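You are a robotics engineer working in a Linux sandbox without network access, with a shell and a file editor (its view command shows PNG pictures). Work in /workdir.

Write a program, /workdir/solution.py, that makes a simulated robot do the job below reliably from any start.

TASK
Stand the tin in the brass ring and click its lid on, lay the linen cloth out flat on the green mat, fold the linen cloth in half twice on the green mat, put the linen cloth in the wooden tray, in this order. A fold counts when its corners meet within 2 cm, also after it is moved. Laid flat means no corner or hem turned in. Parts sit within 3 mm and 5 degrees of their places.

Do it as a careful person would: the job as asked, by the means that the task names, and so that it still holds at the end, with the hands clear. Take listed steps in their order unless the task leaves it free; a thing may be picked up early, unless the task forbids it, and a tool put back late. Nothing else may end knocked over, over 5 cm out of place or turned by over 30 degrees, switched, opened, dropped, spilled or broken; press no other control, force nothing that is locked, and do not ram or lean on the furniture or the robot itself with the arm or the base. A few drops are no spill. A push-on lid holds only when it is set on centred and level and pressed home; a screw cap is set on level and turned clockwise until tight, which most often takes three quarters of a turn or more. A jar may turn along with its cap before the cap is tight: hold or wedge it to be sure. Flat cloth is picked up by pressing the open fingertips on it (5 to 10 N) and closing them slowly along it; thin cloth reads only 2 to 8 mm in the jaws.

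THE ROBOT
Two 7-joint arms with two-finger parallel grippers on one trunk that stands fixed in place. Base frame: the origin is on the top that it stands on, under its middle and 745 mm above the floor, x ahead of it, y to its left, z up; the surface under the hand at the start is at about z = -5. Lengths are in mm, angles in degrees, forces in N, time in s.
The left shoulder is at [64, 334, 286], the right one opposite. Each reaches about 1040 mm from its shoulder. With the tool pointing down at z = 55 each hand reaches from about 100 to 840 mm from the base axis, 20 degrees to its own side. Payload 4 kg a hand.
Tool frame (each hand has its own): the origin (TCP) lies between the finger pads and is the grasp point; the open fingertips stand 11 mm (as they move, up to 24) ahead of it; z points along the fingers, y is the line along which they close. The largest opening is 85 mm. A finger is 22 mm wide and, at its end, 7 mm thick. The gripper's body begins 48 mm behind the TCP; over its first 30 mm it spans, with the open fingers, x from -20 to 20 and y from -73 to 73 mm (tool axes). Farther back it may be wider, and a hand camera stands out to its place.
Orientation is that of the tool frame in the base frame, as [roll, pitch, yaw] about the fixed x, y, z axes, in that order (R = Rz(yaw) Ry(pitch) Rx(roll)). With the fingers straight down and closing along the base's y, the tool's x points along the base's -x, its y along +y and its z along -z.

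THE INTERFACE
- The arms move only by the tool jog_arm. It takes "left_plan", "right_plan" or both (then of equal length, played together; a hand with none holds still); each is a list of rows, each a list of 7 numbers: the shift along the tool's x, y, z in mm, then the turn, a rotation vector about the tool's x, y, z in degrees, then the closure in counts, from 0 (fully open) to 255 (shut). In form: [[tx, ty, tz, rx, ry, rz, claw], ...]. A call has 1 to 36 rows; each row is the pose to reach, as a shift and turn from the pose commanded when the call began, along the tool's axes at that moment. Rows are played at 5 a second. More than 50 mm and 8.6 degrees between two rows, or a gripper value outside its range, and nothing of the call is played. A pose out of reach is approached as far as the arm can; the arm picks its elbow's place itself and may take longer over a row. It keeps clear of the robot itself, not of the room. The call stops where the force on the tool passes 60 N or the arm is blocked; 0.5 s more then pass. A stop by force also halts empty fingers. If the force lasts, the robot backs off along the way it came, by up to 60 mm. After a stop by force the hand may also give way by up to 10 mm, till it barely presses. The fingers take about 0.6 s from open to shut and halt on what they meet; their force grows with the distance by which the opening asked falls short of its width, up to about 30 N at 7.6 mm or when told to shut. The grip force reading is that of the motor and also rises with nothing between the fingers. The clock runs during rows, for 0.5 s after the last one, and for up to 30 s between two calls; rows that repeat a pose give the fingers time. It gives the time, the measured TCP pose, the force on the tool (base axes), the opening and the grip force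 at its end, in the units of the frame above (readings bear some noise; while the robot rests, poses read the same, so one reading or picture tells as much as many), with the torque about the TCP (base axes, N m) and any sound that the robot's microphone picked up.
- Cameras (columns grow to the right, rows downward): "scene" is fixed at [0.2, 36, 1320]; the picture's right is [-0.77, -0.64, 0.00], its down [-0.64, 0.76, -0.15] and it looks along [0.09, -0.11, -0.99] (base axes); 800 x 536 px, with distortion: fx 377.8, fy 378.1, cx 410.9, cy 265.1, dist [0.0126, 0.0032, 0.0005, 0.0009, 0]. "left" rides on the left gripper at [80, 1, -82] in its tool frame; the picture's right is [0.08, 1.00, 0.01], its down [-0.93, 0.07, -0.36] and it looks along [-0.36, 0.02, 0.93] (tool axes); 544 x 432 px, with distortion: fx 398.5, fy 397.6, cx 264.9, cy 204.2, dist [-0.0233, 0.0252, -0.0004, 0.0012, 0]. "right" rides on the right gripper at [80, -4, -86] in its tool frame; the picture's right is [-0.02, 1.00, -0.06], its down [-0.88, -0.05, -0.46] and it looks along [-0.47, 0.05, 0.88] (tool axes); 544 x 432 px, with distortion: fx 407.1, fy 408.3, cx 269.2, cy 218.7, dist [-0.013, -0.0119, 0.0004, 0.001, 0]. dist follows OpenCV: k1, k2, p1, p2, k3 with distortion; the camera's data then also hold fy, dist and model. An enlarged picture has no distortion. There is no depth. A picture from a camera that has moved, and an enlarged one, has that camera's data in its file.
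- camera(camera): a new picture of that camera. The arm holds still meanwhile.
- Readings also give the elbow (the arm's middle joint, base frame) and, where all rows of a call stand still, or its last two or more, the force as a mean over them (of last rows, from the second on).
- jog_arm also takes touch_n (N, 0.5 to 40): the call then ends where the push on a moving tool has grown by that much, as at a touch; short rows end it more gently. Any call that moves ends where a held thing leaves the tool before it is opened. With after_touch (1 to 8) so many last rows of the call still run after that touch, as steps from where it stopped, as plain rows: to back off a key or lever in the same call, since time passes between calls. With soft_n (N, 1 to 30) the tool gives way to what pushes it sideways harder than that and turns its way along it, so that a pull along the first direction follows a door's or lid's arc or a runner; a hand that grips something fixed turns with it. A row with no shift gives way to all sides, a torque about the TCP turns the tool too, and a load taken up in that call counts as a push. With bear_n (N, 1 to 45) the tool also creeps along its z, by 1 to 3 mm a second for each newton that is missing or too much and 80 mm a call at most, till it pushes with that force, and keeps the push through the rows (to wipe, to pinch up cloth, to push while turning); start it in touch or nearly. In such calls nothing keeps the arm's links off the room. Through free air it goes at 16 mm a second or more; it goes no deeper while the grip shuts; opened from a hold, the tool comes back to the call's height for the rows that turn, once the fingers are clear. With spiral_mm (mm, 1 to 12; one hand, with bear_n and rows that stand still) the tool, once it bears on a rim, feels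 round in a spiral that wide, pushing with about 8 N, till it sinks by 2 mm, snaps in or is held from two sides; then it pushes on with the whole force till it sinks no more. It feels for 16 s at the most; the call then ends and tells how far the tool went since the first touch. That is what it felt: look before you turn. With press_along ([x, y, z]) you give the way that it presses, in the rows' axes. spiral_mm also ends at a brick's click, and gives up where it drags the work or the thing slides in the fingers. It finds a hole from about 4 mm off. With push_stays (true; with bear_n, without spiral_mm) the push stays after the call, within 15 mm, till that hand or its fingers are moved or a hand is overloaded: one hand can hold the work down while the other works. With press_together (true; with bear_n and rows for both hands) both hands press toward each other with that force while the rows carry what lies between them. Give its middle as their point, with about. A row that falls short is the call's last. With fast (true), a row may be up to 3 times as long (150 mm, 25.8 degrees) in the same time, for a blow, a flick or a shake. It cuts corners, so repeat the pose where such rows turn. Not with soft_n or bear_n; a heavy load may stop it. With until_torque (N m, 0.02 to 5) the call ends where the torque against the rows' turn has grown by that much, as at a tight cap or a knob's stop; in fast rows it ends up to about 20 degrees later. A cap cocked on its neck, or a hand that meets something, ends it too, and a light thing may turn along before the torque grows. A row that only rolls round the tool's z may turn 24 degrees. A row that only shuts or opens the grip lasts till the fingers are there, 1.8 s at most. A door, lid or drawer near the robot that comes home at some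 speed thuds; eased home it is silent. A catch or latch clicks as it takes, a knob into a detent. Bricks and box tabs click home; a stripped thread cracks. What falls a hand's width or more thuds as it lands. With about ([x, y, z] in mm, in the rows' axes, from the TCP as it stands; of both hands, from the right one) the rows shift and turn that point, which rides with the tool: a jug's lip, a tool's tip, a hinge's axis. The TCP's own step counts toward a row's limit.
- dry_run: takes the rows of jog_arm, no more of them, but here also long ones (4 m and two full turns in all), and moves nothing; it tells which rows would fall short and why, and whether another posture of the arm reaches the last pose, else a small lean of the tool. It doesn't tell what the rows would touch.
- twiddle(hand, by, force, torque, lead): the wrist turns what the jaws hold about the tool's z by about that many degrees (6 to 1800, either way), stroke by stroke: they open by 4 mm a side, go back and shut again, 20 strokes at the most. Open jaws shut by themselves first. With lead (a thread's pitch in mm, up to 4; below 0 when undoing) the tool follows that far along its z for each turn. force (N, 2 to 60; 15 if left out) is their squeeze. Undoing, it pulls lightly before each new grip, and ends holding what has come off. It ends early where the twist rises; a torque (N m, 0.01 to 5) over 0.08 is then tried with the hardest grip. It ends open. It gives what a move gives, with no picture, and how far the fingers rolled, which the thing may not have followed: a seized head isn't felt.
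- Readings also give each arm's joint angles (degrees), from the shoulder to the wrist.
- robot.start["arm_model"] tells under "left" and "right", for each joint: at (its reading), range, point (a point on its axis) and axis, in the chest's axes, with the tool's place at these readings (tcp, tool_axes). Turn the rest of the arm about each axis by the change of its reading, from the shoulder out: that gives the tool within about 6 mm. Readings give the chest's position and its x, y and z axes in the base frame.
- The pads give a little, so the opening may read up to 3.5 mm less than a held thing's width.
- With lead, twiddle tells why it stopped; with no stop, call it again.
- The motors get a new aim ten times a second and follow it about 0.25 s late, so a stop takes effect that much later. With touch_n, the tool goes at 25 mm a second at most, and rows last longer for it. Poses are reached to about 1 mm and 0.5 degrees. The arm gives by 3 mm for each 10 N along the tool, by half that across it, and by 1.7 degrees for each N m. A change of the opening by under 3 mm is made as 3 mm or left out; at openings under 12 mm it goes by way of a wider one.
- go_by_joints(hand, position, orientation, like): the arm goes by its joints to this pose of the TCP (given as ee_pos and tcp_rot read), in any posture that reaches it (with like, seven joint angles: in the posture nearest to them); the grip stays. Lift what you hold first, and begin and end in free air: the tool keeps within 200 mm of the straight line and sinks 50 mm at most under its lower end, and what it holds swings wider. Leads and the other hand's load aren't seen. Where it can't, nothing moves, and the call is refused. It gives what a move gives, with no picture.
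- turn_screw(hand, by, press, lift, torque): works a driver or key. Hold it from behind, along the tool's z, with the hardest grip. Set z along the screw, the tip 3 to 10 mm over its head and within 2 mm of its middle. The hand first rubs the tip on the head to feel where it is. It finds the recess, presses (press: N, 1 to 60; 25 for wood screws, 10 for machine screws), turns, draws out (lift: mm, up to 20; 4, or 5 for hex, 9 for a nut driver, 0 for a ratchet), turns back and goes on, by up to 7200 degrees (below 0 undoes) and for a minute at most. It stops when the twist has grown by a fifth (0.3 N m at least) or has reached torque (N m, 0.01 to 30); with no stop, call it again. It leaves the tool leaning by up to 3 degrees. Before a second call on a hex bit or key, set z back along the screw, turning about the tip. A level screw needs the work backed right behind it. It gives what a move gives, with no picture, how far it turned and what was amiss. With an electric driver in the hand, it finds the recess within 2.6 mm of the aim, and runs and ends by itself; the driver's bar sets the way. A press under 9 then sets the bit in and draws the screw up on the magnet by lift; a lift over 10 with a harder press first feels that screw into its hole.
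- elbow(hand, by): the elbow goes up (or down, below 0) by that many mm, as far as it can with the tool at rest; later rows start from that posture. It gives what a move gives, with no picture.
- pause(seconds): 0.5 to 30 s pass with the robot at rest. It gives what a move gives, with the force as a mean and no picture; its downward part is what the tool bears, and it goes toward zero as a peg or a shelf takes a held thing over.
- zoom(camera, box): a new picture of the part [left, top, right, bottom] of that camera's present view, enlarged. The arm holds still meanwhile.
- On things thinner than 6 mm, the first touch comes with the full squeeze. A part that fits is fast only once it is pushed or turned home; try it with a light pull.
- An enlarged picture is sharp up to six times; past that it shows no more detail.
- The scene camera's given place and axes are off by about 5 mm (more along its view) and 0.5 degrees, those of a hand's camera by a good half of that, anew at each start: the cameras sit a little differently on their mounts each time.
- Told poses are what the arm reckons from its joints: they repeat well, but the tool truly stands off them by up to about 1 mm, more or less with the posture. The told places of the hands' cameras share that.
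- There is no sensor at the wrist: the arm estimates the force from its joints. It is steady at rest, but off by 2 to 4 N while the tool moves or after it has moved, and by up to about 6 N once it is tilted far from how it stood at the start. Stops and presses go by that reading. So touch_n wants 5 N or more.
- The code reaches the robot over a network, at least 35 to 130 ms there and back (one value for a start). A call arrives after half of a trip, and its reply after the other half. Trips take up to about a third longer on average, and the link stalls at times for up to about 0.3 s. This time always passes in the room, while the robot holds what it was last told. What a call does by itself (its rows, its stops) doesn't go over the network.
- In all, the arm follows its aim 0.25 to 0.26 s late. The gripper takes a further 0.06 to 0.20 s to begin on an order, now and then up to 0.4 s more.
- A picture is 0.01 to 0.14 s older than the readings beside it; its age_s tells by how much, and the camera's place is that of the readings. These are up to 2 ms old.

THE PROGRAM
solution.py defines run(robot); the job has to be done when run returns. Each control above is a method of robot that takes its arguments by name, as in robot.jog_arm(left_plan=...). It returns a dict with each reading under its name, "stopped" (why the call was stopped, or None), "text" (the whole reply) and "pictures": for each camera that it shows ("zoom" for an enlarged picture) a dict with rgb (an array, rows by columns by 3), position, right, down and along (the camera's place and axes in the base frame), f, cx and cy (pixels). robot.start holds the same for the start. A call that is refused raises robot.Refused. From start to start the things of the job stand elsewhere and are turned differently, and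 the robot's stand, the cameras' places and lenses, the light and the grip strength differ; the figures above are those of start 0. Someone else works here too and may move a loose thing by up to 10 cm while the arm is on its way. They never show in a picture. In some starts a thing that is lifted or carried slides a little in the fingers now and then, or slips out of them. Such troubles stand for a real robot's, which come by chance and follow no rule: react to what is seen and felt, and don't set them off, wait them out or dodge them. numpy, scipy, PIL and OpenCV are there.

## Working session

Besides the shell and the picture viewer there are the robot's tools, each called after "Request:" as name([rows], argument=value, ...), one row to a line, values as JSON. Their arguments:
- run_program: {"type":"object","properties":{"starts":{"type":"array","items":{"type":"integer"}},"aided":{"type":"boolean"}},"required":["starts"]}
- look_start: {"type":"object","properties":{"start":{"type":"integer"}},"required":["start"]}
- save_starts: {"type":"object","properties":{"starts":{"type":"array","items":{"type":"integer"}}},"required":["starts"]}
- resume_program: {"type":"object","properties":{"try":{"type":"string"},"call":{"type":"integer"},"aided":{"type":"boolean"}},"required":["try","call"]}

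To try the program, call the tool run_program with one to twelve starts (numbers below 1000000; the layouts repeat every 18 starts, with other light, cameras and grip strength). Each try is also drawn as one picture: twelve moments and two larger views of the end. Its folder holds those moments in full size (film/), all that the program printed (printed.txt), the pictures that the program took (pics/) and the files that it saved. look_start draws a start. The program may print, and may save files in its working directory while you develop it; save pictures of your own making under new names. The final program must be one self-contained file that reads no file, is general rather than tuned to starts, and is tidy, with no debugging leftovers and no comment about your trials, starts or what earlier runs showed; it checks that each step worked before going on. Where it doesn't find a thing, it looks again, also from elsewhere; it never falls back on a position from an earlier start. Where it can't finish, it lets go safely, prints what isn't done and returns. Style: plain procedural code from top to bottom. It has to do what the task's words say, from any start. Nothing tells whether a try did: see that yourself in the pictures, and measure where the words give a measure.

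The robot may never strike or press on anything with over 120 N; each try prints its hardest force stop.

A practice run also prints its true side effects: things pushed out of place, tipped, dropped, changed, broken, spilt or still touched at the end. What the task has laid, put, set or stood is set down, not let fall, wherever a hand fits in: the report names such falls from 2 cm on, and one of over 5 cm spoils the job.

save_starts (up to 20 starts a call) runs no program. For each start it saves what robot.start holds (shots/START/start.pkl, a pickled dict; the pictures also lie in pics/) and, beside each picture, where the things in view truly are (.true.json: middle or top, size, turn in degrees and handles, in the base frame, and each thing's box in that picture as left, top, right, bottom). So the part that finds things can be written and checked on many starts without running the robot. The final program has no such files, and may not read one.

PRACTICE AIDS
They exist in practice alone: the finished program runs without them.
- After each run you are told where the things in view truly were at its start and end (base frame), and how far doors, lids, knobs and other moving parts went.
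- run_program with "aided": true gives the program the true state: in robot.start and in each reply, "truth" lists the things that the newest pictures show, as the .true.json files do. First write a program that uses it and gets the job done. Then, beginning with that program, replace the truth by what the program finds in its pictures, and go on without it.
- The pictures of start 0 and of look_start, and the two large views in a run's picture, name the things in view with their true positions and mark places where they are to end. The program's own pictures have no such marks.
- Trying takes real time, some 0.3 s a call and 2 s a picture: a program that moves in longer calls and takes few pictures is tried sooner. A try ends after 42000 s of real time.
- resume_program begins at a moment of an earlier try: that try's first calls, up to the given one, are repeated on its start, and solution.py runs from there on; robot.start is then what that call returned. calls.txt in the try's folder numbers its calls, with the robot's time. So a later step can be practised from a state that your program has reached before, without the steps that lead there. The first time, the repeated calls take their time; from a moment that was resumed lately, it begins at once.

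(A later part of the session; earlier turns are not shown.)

View /workdir/out/m2.png

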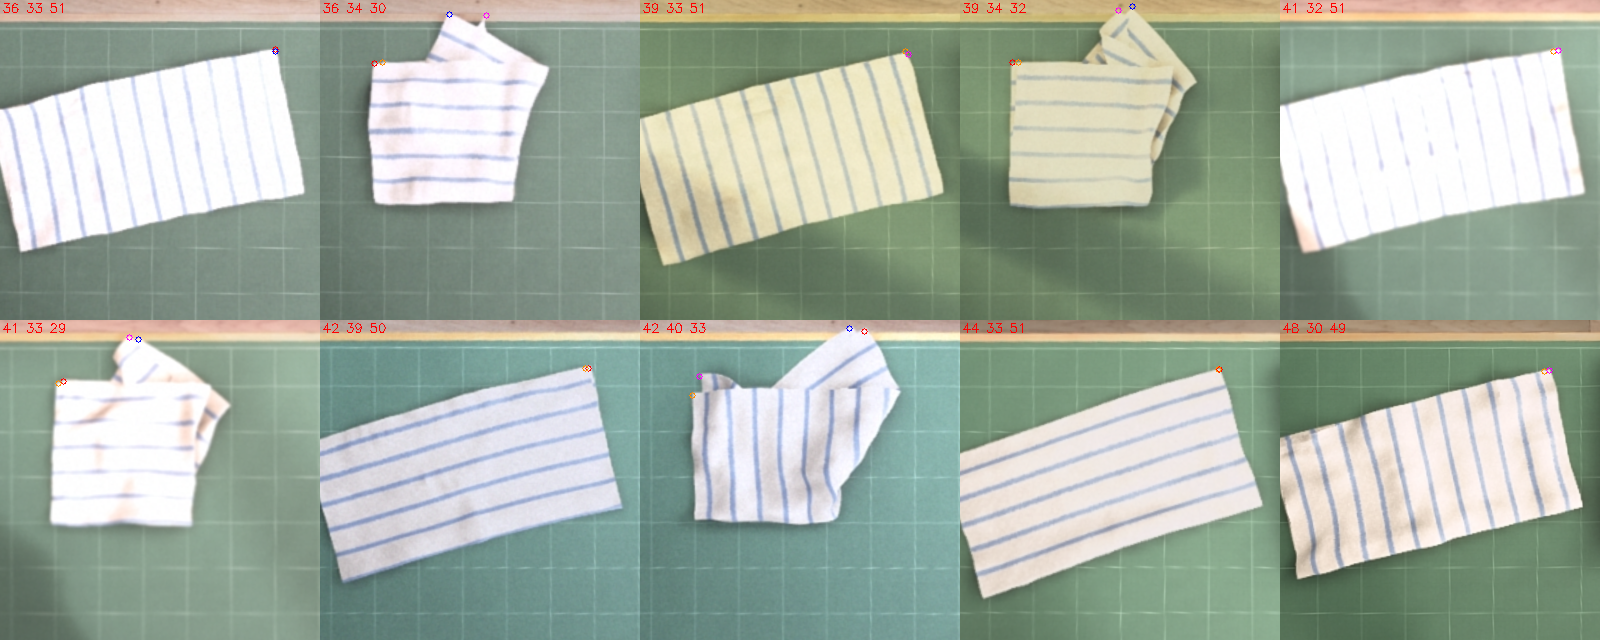

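View /workdir/out/m1.png

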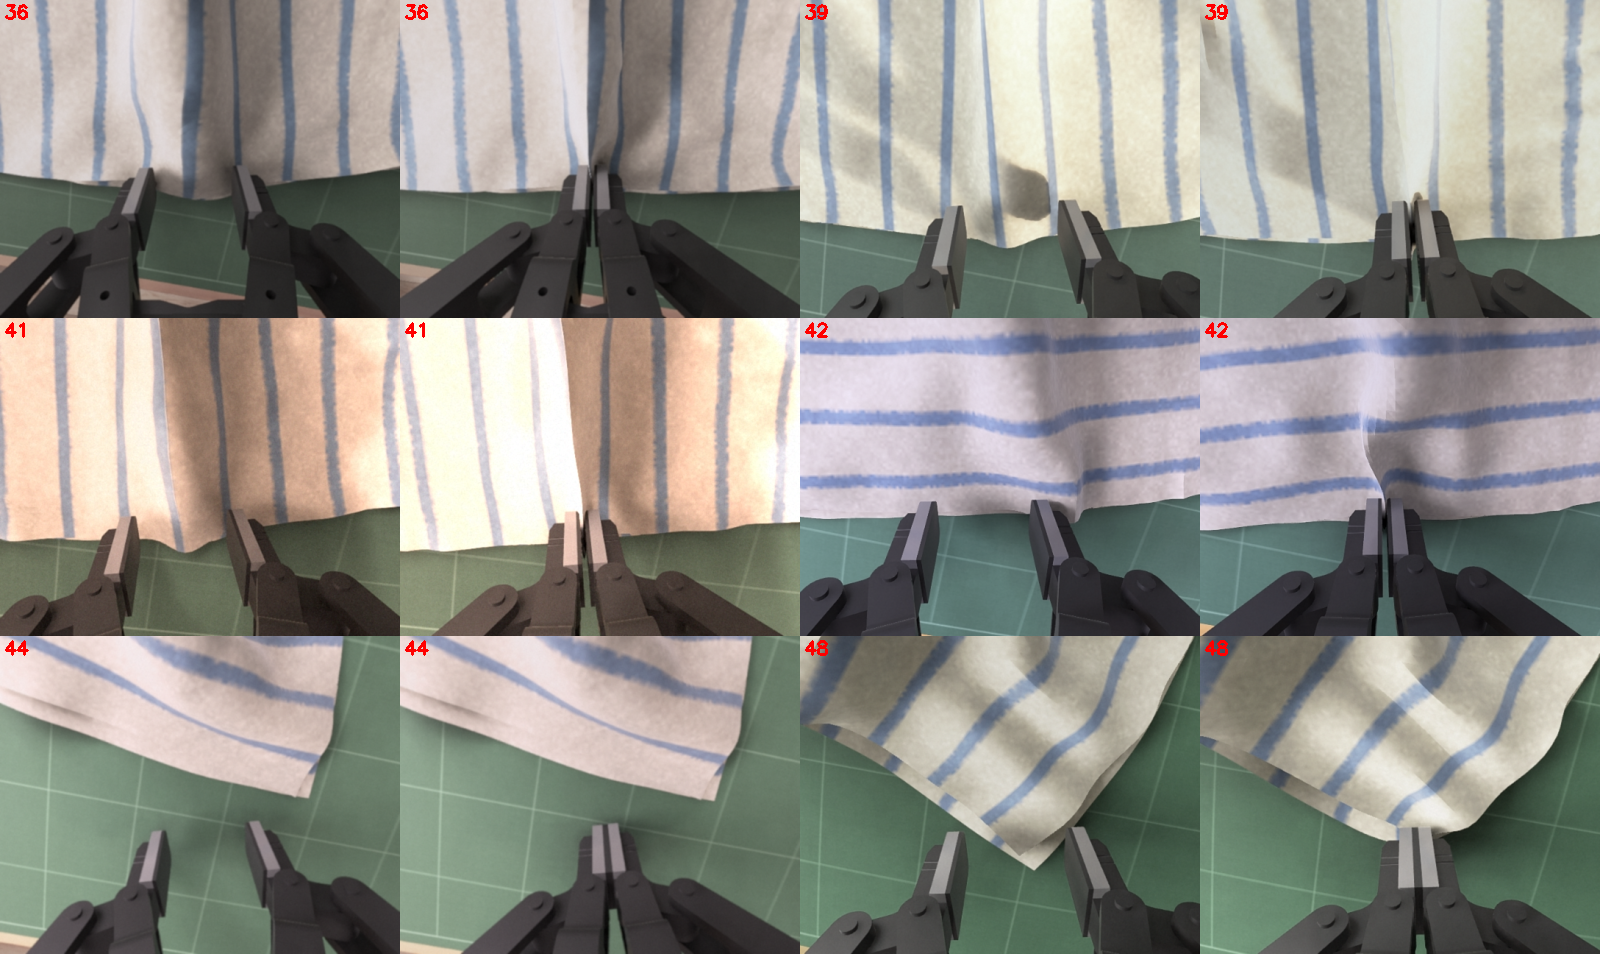

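```bash
cd /workdir && wc -l src/*.py && cat src/a_core.py
```

```text
  244 src/a_core.py
  258 src/b_vision.py
  241 src/c_tin.py
  134 src/d_clothsee.py
  390 src/e_cloth.py
   57 src/f_fold.py
   22 src/y_run.py
   63 src/z_dev.py
 1409 total
"""Stand the tin in the ring and click its lid on, spread the cloth, fold it twice and lay it in the tray.

A pose is an array [x, y, z, yaw, lean x, lean y, claw] in the base frame. The lean is the way and the
angle by which the fingers point off the vertical; the jaws close across the direction of the yaw.
On the table, `u` runs along the mat away from the tray and `v` across it toward its free front edge.
"""
import cv2
import numpy as np
from scipy import ndimage
from scipy.optimize import least_squares
from scipy.spatial.transform import Rotation

HANDS = ('left', 'right')
FOOT = {'left': np.array([60., 330.]), 'right': np.array([60., -330.])}
SHOULDER_Z, UPPER_ARM, FOREARM, WRIST_TO_TCP = 286., 421., 314.5, 309.5

S = {}  # what is known at present about the robot and the table


class GiveUp(Exception):
    """A step could not be brought to its end."""


class Mishap(Exception):
    """The cloth slipped or came to lie badly, so that the work on it has to begin again."""


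# ---------------------------------------------------------------- geometry

def length(v):
    return float(np.linalg.norm(v))


def unit(v):
    return np.asarray(v, float) / (length(v) + 1e-12)


def heading(v):
    return float(np.degrees(np.arctan2(v[1], v[0])))


def way(angle):
    return np.stack([np.cos(np.radians(angle)), np.sin(np.radians(angle))], -1)


def wrap(angle, period=360.):
    return (angle + period / 2) % period - period / 2


def cross(a, b):
    return a[..., 0] * b[..., 1] - a[..., 1] * b[..., 0]


def lifted(xy, z):
    xy = np.asarray(xy, float)
    return np.concatenate([xy, np.full(xy.shape[:-1] + (1,), z)], -1)


def spot(along, out):
    """The point that lies `along` the mat and `out` beyond its front edge."""
    return S['u'] * along + S['v'] * (S['front'] + out)


def tool_axes(q):
    turn = Rotation.from_rotvec([q[5], -q[4], 0], degrees=True) * Rotation.from_euler('z', q[3], degrees=True)
    return turn.as_matrix() @ np.diag([-1., 1., -1.])


def claw(opening):
    return float(np.clip((85 - opening) * 3, 0, 255))


def tip_ahead(opening):
    """How far the fingertips stand ahead of the TCP."""
    return float(np.interp(opening, [0, 20, 35, 50, 70, 85], [23.9, 23.7, 22.6, 20.6, 16.3, 11]))


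def tip_pose(xy, height, yaw, opening, lean=(0, 0)):
    """The pose with the fingertips round xy and their lowest edge at this height over the mat."""
    q = np.array([0, 0, 0, yaw, *lean, claw(opening)], float)
    axes = tool_axes(q)
    z = S['z0'] + height + 11 * abs(axes[2, 0]) + (opening / 2 + 7) * abs(axes[2, 1])
    q[:3] = lifted(xy, z) - axes[:, 2] * tip_ahead(opening)
    return q


def tip_place(q):
    return (q[:3] + tool_axes(q)[:, 2] * tip_ahead(85 - q[6] / 3))[:2]


def wrist(q):
    return q[:3] - WRIST_TO_TCP * tool_axes(q)[:, 2]


def middle_yaw(hand, xy):
    """The yaw at which the last joint is in the middle of its range."""
    return heading(np.asarray(xy[:2]) - FOOT[hand]) + 180


def posture(hand, q):
    """The joint angles for a pose with the elbow straight up, or None if it is out of reach."""
    w = wrist(q) - lifted(FOOT[hand], SHOULDER_Z)
    a, b, d = UPPER_ARM, FOREARM, length(w)
    if not a - b < d < a + b:
        return None
    elbow = 180 - np.degrees(np.arccos((a * a + b * b - d * d) / (2 * a * b)))
    shoulder = np.degrees(np.arctan2(length(w[:2]), w[2]) - np.arccos((a * a + d * d - b * b) / (2 * a * d)))
    forearm = Rotation.from_euler('ZY', [heading(w), shoulder + elbow], degrees=True)
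    rest = forearm.inv() * Rotation.from_matrix(tool_axes(q) @ np.diag([-1, -1, 1]))
    j5, j6, j7 = rest.as_euler('ZYZ', degrees=True)
    side = -1 if hand == 'left' else 1
    return np.array([side * heading(w), shoulder, 0, elbow, -side * j5, j6, -side * j7])


def in_reach(hand, q):
    j = posture(hand, q)
    return (j is not None and j[1] > -20 and 18 < j[3] < 142 and 8 < j[5] < 113 and abs(j[4]) < 150
            and abs(j[6]) < 168 and abs(q[3] - middle_yaw(hand, wrist(q))) < 185)


# ---------------------------------------------------------------- moving the arms

def pose(hand):
    """The measured pose, with the yaw unwound by the last joint and the claw as last ordered."""
    reply = S['reply']
    place = np.array(reply[hand + '_ee_pos'], float)
    axes = Rotation.from_euler('xyz', reply[hand + '_tcp_rot'], degrees=True).as_matrix()
    z = axes[:, 2]
    lean = unit(z[:2]) * np.degrees(np.arctan2(length(z[:2]), -z[2]))
    upright = Rotation.from_rotvec([lean[1], -lean[0], 0], degrees=True).as_matrix().T @ axes
    joints = reply[hand + '_joint angles']
    wound = (joints[6] + wrap(joints[4]) * np.cos(np.radians(joints[5]))) * (1 if hand == 'left' else -1)
    guess = middle_yaw(hand, place - WRIST_TO_TCP * z) - wound
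    return np.array([*place, guess + wrap(heading(-upright[:, 0]) - guess), *lean, S['claw'][hand]])


def opening(hand):
    return S['reply'][hand + '_width']


def changed(q, xy=None, height=None, rise=0, opening=None):
    """A copy of a pose, or of a hand's present pose, with some of its parts changed."""
    q = pose(q) if isinstance(q, str) else q.copy()
    if xy is not None:
        q[:2] = xy
    if height is not None:
        q[2] = S['z0'] + height
    if opening is not None:
        q[6] = claw(opening)
    q[2] += rise
    return q


def play(paths, **options):
    """Play a list of poses for one hand or both, a pose a row. Returns why it stopped early, or None."""
    count = max(map(len, paths.values()))
    begin = {hand: changed(hand, rise=-S['pressed'][hand]) for hand in paths}
    for first in range(0, count, 36):
        plans = {}
        for hand, path in paths.items():
            part = [path[min(k, len(path) - 1)] for k in range(first, min(count, first + 36))]
            back = tool_axes(begin[hand]).T
            plans[hand + '_plan'] = [
                np.r_[back @ (q - begin[hand])[:3],
                      Rotation.from_matrix(back @ tool_axes(q)).as_rotvec(degrees=True),
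                      np.clip(q[6], 0, 255)].tolist() for q in part]
            begin[hand] = part[-1]
            S['claw'][hand] = part[-1][6]
        S['reply'] = S['robot'].jog_arm(**plans, **options)
        log_reply()
        stopped = S['reply']['stopped']
        S['heard'] += str(S['reply'].get('heard', ''))
        for hand in paths:
            short = pose(hand)[2] - begin[hand][2]
            S['pressed'][hand] = short if .4 < short < 15 and not stopped and 'bear_n' not in options else 0
        if stopped:
            return stopped
    return None


def in_step(targets, step, turn):
    """Rows through the way points, such that the hands pass their way points together."""
    now = {hand: changed(hand, rise=-S['pressed'][hand]) for hand in targets[0]}
    paths = {hand: [] for hand in now}
    for target in targets:
        shifts = {hand: target[hand] - now[hand] for hand in now}
        rows = max(max(length(d[:3]) / step, (abs(d[3]) + length(d[4:6])) / turn) for d in shifts.values())
        rows = int(rows) + 1
        for hand in now:
            paths[hand] += [now[hand] + shifts[hand] * (k + 1) / rows for k in range(rows)]
        now = target
    return paths


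def move(hand, *points, step=35, **options):
    return play(in_step([{hand: q} for q in points], step, 7), **options)


def carry(targets, step=30):
    """Move through way points ({hand: pose} each) with rounded corners and gentle starts and stops."""
    paths = in_step(targets, step, 7)
    for hand, path in paths.items():
        padded = np.array([changed(hand, rise=-S['pressed'][hand])] * 4 + path + [path[-1]] * 4)
        paths[hand] = [padded[k:k + 5].mean(0) for k in range(len(padded) - 4)]
    if play(paths):
        raise Mishap('a move with the cloth was stopped')


def rise(hand, height=140):
    for _ in range(2):
        if pose(hand)[2] < S['z0'] + height - 15:
            move(hand, changed(hand, height=height))


def jump(hand, q):
    """Take an empty hand through free air to a pose, in the arm's standard posture."""
    joints = posture(hand, q)
    if joints is None:
        raise GiveUp('a pose is out of the %s arm\'s reach' % hand)
    rise(hand)
    angles = Rotation.from_matrix(tool_axes(q)).as_euler('xyz', degrees=True)
    try:
        S['reply'] = S['robot'].go_by_joints(hand=hand, position=q[:3].tolist(), orientation=angles.tolist(),
                                             like=joints.tolist())
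        log_reply()
    except S['robot'].Refused:
        log('   refused', hand, q.round(), sys.exc_info()[1])
        move(hand, q)
    if abs(S['claw'][hand] - q[6]) > 1:
        play({hand: [np.r_[pose(hand)[:6], q[6]]]})


def touch_down(hand, q, beyond=8, force=5):
    """Go down onto the pose, and a little beyond it, until something is felt."""
    return move(hand, changed(q, rise=-beyond), step=2, touch_n=force) is not None


def park(hand):
    xy = np.array([450., 400.]) if hand == 'left' else FOOT[hand] + way(heading(-S['u']) + 25) * 470
    middle = middle_yaw(hand, xy)
    if length(pose(hand)[:2] - xy) > 30:
        jump(hand, np.array([*xy, 230, np.clip(pose(hand)[3], middle - 90, middle + 90), 0, 0, 0]))
```

```bash
cd /workdir && cat src/e_cloth.py
```

```text
# ---------------------------------------------------------------- handling the cloth

PINCH = 42  # the opening from which the fingertips gather a ridge of cloth
HELD = .5  # the jaws read more than this with cloth in them
SIDE = {'left': 1, 'right': -1}
HAND_BALLS = np.array([[0, 0, -60, 48], [0, 35, -60, 32], [0, -35, -60, 32], [85, 0, -90, 32],
                       [55, 0, -160, 50], [0, 0, -250, 50]], float)


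def hand_balls(q):
    return q[:3] + HAND_BALLS[:, :3] @ tool_axes(q).T


def usable(hand, q):
    """Whether the arm reaches the pose with its hand clear of the trunk and of both arms' feet."""
    posts = np.array([[15, 0], FOOT['left'], FOOT['right']])
    gaps = np.linalg.norm(hand_balls(q)[:, None, :2] - posts, axis=-1) - HAND_BALLS[:, 3:]
    return gaps.min() > 58 and in_reach(hand, q)


def arms_apart(left, right):
    arms = [np.linspace(FOOT[hand], wrist(q)[:2], 25) for hand, q in zip(HANDS, (left, right))]
    gaps = np.linalg.norm(hand_balls(left)[:, None] - hand_balls(right), axis=-1) - HAND_BALLS[:, 3:] - HAND_BALLS[:, 3]
    return np.linalg.norm(arms[0][:, None] - arms[1], axis=-1).min() > 135 and gaps.min() > 25


def hold_pose(hand, xy, height, yaw, opening=0, lean=(0, 0)):
    """Like tip_pose, leaning toward the arm's foot or away from it as far as the reach asks."""
    outward = unit(xy - FOOT[hand])
    for slant in sorted(range(-25, 41), key=abs):
        q = tip_pose(xy, height, yaw, opening, lean + outward * slant)
        joints = posture(hand, q)
        if joints is not None and 24 < joints[3] < 140 and joints[5] < 111:
            break
    return q


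def pinch_poses(hand, xy, yaw, opening=PINCH):
    """The usable poses with both open fingertips on the mat, for this yaw and for the opposite one."""
    poses = []
    for angle in yaw + 180 * np.arange(-3, 4):
        if abs(angle - middle_yaw(hand, xy)) < 180:
            toward = way(angle) * np.sign(way(angle) @ (FOOT[hand] - xy)) * (1 if length(xy - FOOT[hand]) < 450 else -1)
            leaning = (tip_pose(xy, 0, angle, opening, toward * slant) for slant in range(0, 25, 3))
            poses.append(next((q for q in leaning if usable(hand, q) and in_reach(hand, changed(q, height=135))), None))
    return [q for q in poses if q is not None]


def pair(middle, axis, span, height, turns=(0, 0), lean=0):
    """Both hands shut, span apart along the axis, the left one at its head and leaning out by `lean`."""
    return {hand: hold_pose(hand, middle + SIDE[hand] * way(axis) * span / 2, height, axis + turn,
                            lean=-way(axis) * lean * (hand == 'left')) for hand, turn in zip(HANDS, turns)}


def set_down(goals):
    """Bring the fingertips down until they touch."""
    for hand in sorted(goals, reverse=True):
        jump(hand, changed(goals[hand], height=135))
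    play(in_step([{hand: changed(q, rise=up) for hand, q in goals.items()} for up in (40, 20, 8)], 25, 7))
    for hand, q in goals.items():
        touch_down(hand, q)


def gathering(hand, press=2.4):
    """Rows that press the open fingertips on the cloth and shut them along it."""
    wide = 85 - S['claw'][hand] / 3
    return [changed(hand, rise=tip_ahead(w) - tip_ahead(wide) - press, opening=w)
            for w in (wide, *np.linspace(wide, 13, 5), 0, 0)]


def pinch(goals):
    set_down(goals)
    log_hand('down', *goals)
    rows = {hand: gathering(hand) for hand in goals}
    play(rows)
    log_hand('pinch', *goals)
    if min(map(opening, goals)) < HELD:
        play({hand: rows[hand][::-1] for hand in goals})
        raise Mishap('the fingers got no cloth')


def check_held():
    if min(map(opening, HANDS)) < HELD:
        raise Mishap('the cloth slipped out of a hand')


def let_go(axis, gap=18):
    """Open both hands a little and draw them off the ends of the ridge that they held."""
    play({hand: [changed(hand, opening=gap)] * 2 for hand in HANDS})
    apart = {hand: changed(hand, pose(hand)[:2] + SIDE[hand] * way(axis) * 28, rise=16) for hand in HANDS}
    play(in_step([apart, {hand: changed(q, height=135) for hand, q in apart.items()}], 18, 7))


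def lift_off(hands=HANDS):
    play({hand: [changed(hand, rise=up) for up in (0, 3, 20, 50, 80, 110)] for hand in hands})


def drag_out(hand):
    """Hang the cloth from one hand and lay it down at full length at the place of work."""
    q = pose(hand)
    low, high = (150, 290) if hand == 'right' else (20, 220)
    yaw = np.clip(q[3], low, high)
    path = [(tip_place(q), max(q[2] - S['z0'], 50), q[3]), (spot(S['work'] - 40, -190), max(q[2], 150), yaw)]
    path += [(spot(S['work'] + along, out), height, yaw) for along, out, height in
             ((60, -160, 460), (290, -130, 460), (220, -135, 400), (-90, -160, 60), (-135, -160, 16))]
    carry([{hand: hold_pose(hand, *point)} for point in path], 38)
    play({hand: [changed(hand, opening=50)] * 2})
    S['crumpled'] = []


def put_down():
    """After a mishap, lay down on the mat what is still held."""
    for _ in range(3):
        holding = [hand for hand in HANDS if S['claw'][hand] > 240 and opening(hand) > HELD]
        log_hand('put down')
        for hand in HANDS:
            if hand not in holding[-1:] and S['claw'][hand] > 200:
                play({hand: [changed(hand, rise=3, opening=40)] * 2})
        for hand in HANDS:
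            if holding and hand != holding[-1]:
                park(hand)
        try:
            if holding:
                drag_out(holding[-1])
            return
        except Mishap:
            continue


def tray_room(xy):
    """How far a point lies outside the tray."""
    return -cv2.pointPolygonTest(np.float32(corners_of(*S['tray'])), tuple(map(float, xy)), True)


def fetch_cloth():
    """Find the cloth by its stripes, take it by the end that is nearest to the place of work and draw it there."""
    park('left')
    log_tag('heap')
    for place in (spot(S['end'], -380), spot(S['work'], -200), S['bay'][0], spot(S['end'] - 200, -380)):
        points = find_stripes(look_at(place, 500, -30), place)
        if points is not None and length(points.mean(0) - place) > 110:
            points = find_stripes(look_at(points.mean(0), 500, -30), points.mean(0))
        if points is not None:
            break
    else:
        raise GiveUp('the cloth was not found')
    middle = points.mean(0)
    goal = spot(S['work'] - 80, -100) + S['dice'].normal(size=2) * 60 * S['fetches']
    S['fetches'] += 1
    for xy in points[np.argsort(np.linalg.norm(points - goal, axis=1))][20::10]:
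        xy = xy + unit(middle - xy) * 14
        poses = pinch_poses('right', xy, heading(middle - xy))
        if poses and abs(tray_room(xy)) > 45:
            log('fetch', xy, middle); log_truth('linen cloth')
            pinch({'right': min(poses, key=lambda q: abs(q[3] - 220))})
            return drag_out('right')
    raise GiveUp('the cloth lies out of reach')


def grips_at(cloth, hand, tip, axis):
    """Pinches near a tip with both fingertips on the cloth, as (cost, pose); best is a ridge along the axis."""
    near = cloth['grid'][covered(cloth, circle(tip['at'], 70, 0)[:, :2]) & cloth['mask']]
    near = near[np.argsort(np.linalg.norm(near - tip['at'], axis=1))]
    prints = np.array([[x, y] for x in (-12, 12) for y in (-PINCH / 2 - 11, 0, PINCH / 2 + 11)])
    grips = []
    for turn in (0, 30, -30, 60, -60, 90):
        yaw = axis + turn
        fits = cloth['mask'][cells(cloth, near[:, None] + prints @ way(np.array([yaw, yaw + 90])))].all(1)
        xy = near[fits.argmax()]
        if fits.any() and min(tray_room(xy + way(yaw + 90) * y) for y in (-34, 0, 34)) > 17:
            grips += [(abs(turn) / 250 + length(xy - tip['at']) / 150 + length(q[4:6]) / 100, q)
                      for q in pinch_poses(hand, xy, yaw)]
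    return grips


def hem_likeness(cloth, a, b):
    """How far the outline between two tips runs straight, and along the stripes or across them (0 to 1)."""
    edge, count = cloth['edge'], len(cloth['edge'])
    run, first = min(((q['index'] - p['index']) % count, p['index']) for p, q in ((a, b), (b, a)))
    straight = np.clip((length(a['at'] - b['at']) / run - .8) / .15, 0, 1)
    return cloth['with the weave'][(first + np.arange(run)) % count].mean() * straight


def can_spread(goals, turn):
    """Whether the wrists can turn far enough for the whole way over the front edge and back."""
    return all(abs(q[3] + turn - middle_yaw(hand, spot(S['work'] + SIDE[hand] * 155, out))) < 160
               for hand, q in goals.items() for out in (70, -310))


def choose_pair(cloth):
    """Pinches at the two tips that most likely are the ends of one hem: (poses, whether it looks like a whole hem)."""
    def trust(tip):
        return (.25 + .75 * tip['corner']) * (.1 if any(length(xy - tip['at']) < 75 for xy in S['crumpled']) else 1)

    pairs = []
    for a in cloth['tips']:
        for b in cloth['tips']:
            apart = length(a['at'] - b['at'])
            if apart > 190:
                hem = hem_likeness(cloth, a, b)
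                whole = hem > .5 and 295 < apart < 365 and cloth['mask'].sum() > 55000
                score = (min(apart, 325) / 300 * (.5 + 1.5 * hem) + .9 * (trust(a) + trust(b))
                         - hem * max(apart - 360, 0) / 60 + .5 * whole * leads_inward(a['at'], b['at'], cloth['middle']))
                pairs.append((score + S['dice'].normal() * .05, whole, a, b))
    best = (-9, None, False)
    for score, whole, a, b in sorted(pairs, key=lambda entry: -entry[0]):
        axis = heading(a['at'] - b['at'])
        turn = wrap(heading(S['u']) - axis)
        if score - .4 < best[0] or abs(turn) > 135:
            continue
        right_grips = grips_at(cloth, 'right', b, axis)
        for left_cost, left in grips_at(cloth, 'left', a, axis):
            for right_cost, right in right_grips:
                goals = {'left': left, 'right': right}
                twist = abs(left[3] + turn - 135) + abs(right[3] + turn - 190)
                total = score - left_cost - right_cost - abs(turn) / 500 - twist / 3000
                if total > best[0] and can_spread(goals, turn) and arms_apart(left, right):
                    best = total, goals, whole and max(abs(wrap(q[3] - axis, 180)) for q in (left, right)) < 5
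                    log_pair = (round(score, 2), round(total, 2), uv(a['at']), uv(b['at']), a['corner'], b['corner'], turn, wrap(left[3] - axis, 180), wrap(right[3] - axis, 180))
    if best[1]: log('pair', *log_pair)  # dev
    return best[1:]


def leads_inward(left, right, body):
    """Whether the cloth's body is in front of the hands once they stand side by side along the mat."""
    return cross(left - right, body - right) < 0


def shake_out(cloth):
    """Take the cloth by one tip and lay it down anew."""
    options = [(tip['corner'] + length(tip['at'] - cloth['middle']) / 200 - cost + S['dice'].normal() * .1, hand, q)
               for tip in cloth['tips'] for hand in HANDS
               for cost, q in grips_at(cloth, hand, tip, heading(tip['at'] - cloth['middle']))]
    if not options:
        return fetch_cloth()
    _, hand, q = max(options, key=lambda option: option[0])
    log('shake', hand, q)
    if hand == 'left':
        park('right')
    pinch({hand: q})
    drag_out(hand)


def held_span():
    return length(tip_place(pose('left')) - tip_place(pose('right')))


def hang(goals):
    """Lift the cloth by two pinches and draw it gently taut between them. Returns their span and the hands' turns."""
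    def pull():
        return (np.array(S['reply']['right_ft_force']) - S['reply']['left_ft_force'])[:2] @ S['u']

    pinch(goals)
    left, right = tip_place(goals['left']), tip_place(goals['right'])
    middle, span, square = (left + right) / 2, length(left - right) - 8, heading(S['u'])
    axis = square - wrap(square - heading(left - right))
    turns = [goals[hand][3] - axis for hand in HANDS]
    air = spot(S['work'], -140)
    carry([pair(middle, axis, span, 40, turns)]
          + [pair(middle + (air - middle) * t, axis + (square - axis) * t, span, 130 + 210 * min(1, 1.5 * t), turns)
             for t in np.linspace(0, 1, 7)], 40)
    pulls = [pull()]
    while span < 400 and pulls[-1] < np.median(pulls[-6:-1] or pulls) + 4:
        check_held()
        span += 8
        play(in_step([pair(air, square, span, 340, turns)], 20, 7))
        pulls.append(pull())
    check_held()
    log('pulls', np.array(pulls))
    return held_span() - 10, turns


def smooth_ridges():
    """Set the fingertips on the mat and open them toward the rear, which strokes the pinched ridges out."""
    rows = {}
    for hand in HANDS:
        touch_down(hand, changed(hand, rise=-8))
    for hand in HANDS:
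        q = pose(hand)
        rows[hand] = [changed(q, q[:2] + w * (SIDE[hand] * S['u'] / 20 - S['v'] / 2), opening=w,
                              rise=tip_ahead(w) - tip_ahead(0) - 1.5) for w in (0, *np.linspace(13, PINCH + 3, 5))]
    play(rows)
    lift_off()


def lay_inward(span, turns, by_hem):
    """Let the cloth hang beyond the table's edge and draw it in over it, which wipes its trailing part flat."""
    square = heading(S['u'])
    along = max(S['work'], (corners_of(*S['tray']) @ S['u']).max() + span / 2 + 35)

    def at(out, height):
        return pair(spot(along, out), square, span, height, turns)

    last = next((out for out in range(-302, -150, 10) if all(usable(*entry) for entry in at(out, 8).items())), -150)
    rest, height = at(last, 8), 55 if by_hem or span > 330 else 110
    for hand, q in rest.items():
        for level in pinch_poses(hand, tip_place(q) - S['v'] * PINCH / 2, q[3]):
            if by_hem and abs(level[3] - q[3]) < 1:
                rest[hand] = tip_pose(tip_place(q), 8, q[3], 0, level[4:6])
    carry([at(70, 330), at(70, height + 15), at(-100, height), at(last + 10, height), at(last - 2, 25), rest], 30)
    check_held()
    S['crumpled'] = [] if by_hem else [tip_place(q) for q in rest.values()]
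    smooth_ridges() if by_hem else let_go(square, 36)


def lay_outward(span, turns):
    """Lay the cloth down toward the front and let go just past the table's edge, where the ridges fall out."""
    carry([pair(spot(S['work'], out), heading(S['u']), span, height, turns)
           for out, height in ((-305, 325), (-303, 300), (-235, 250), (-30, 45), (32, 14))], 26)
    S['crumpled'] = []
    let_go(heading(S['u']), 36)


def spread(cloth, goals, by_hem):
    """Hang the cloth from two points and lay it down. A held hem has to lead, or it would end folded back."""
    inward = leads_inward(tip_place(goals['left']), tip_place(goals['right']), cloth['middle'])
    span, turns = hang(goals)
    by_hem = by_hem and 275 < span < 330
    log('span', span, ('I' if inward else 'O') if by_hem else 'g')
    if by_hem and not inward:
        lay_outward(span, turns)
    else:
        lay_inward(span, turns, by_hem)


def slide(places, shift, widen=0):
    """Press the shut fingertips on the cloth at these places ({hand: xy}) and shift it along the mat."""
    yaw = heading(S['u'])
    ends = {hand: hold_pose(hand, xy + shift + SIDE[hand] * S['u'] * widen, 0, yaw) for hand, xy in places.items()}
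    begins = {hand: hold_pose(hand, xy, 115, yaw) for hand, xy in places.items()}
    leans = {hand: max(begins[hand][4:6], ends[hand][4:6], key=length) for hand in places}
    set_down({hand: tip_pose(xy, 0, yaw, 0, leans[hand]) for hand, xy in places.items()})
    play({hand: [changed(hand, rise=-1.5)] * 2 for hand in places})
    log_hand('pressing', *places)
    carry([{hand: changed(hand, pose(hand)[:2] + tip_place(ends[hand]) - xy, rise=-S['pressed'][hand])
            for hand, xy in places.items()}], 10)
    log_hand('slid', *places)
    lift_off(places)


def pull_back(cloth):
    """Slide a cloth that reaches over the front edge back onto the mat, by its rear corners if they are in order."""
    inner = cloth['grid'][grown(cloth['mask'], -17)]
    out = inner @ S['v'] - S['front']
    if not S['crumpled'] and cloth['mask'].sum() > 55000:
        left, right = [inner[np.argmax(inner @ (SIDE[hand] * S['u'] - S['v']))] for hand in HANDS]
        shift = spot(S['work'], min(-334, out.min() - 10)) - (left + right) / 2
        if length(left - right) > 190 and out.min() + shift @ S['v'] > -365:
            log('pull back', uv(left), uv(right), shift @ S['v'])
            return slide({'left': left, 'right': right}, shift, 2)
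    band = inner[out > out.max() - 25]
    left, right = band[np.argmax(band @ S['u'])], band[np.argmin(band @ S['u'])]
    log('pull in', uv(left), uv(right))
    slide({'left': left, 'right': right} if length(left - right) > 190 else {'right': band.mean(0)}, -110 * S['v'])


def flat_corners(cloth):
    """The corners of the cloth if it lies flat and wholly on the mat, else None."""
    corners, wavy, blunt = four_sides(cloth)
    sides = side_lengths(corners)
    skew = abs(length(corners[0] - corners[2]) - length(corners[1] - corners[3]))
    flat = wavy < 8 and blunt < 5.5 and sides.min() > 310 and np.ptp(sides) < 15 and skew < 20
    return corners if flat and cloth['hidden'].sum() < 15 else None


def lay_flat():
    for _ in range(12):
        try:
            cloth = look_at_cloth()
            if cloth is None:
                fetch_cloth()
                continue
            corners = flat_corners(cloth)
            if corners is not None:
                S['side'] = side_lengths(corners).mean()
                return corners
            in_front = cloth['edge'] @ S['v'] > S['front'] - 12
            if (cloth['hidden'] & ~in_front).mean() > .15 and cloth['mask'].sum() < 55000:
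                fetch_cloth()
            elif (cloth['hidden'] & in_front).sum() >= 15:
                pull_back(cloth)
            else:
                goals, by_hem = choose_pair(cloth)
                spread(cloth, goals, by_hem) if goals else shake_out(cloth)
        except Mishap as mishap:
            log('MISHAP', mishap)
            put_down()
    raise GiveUp('the cloth would not lie flat')
```

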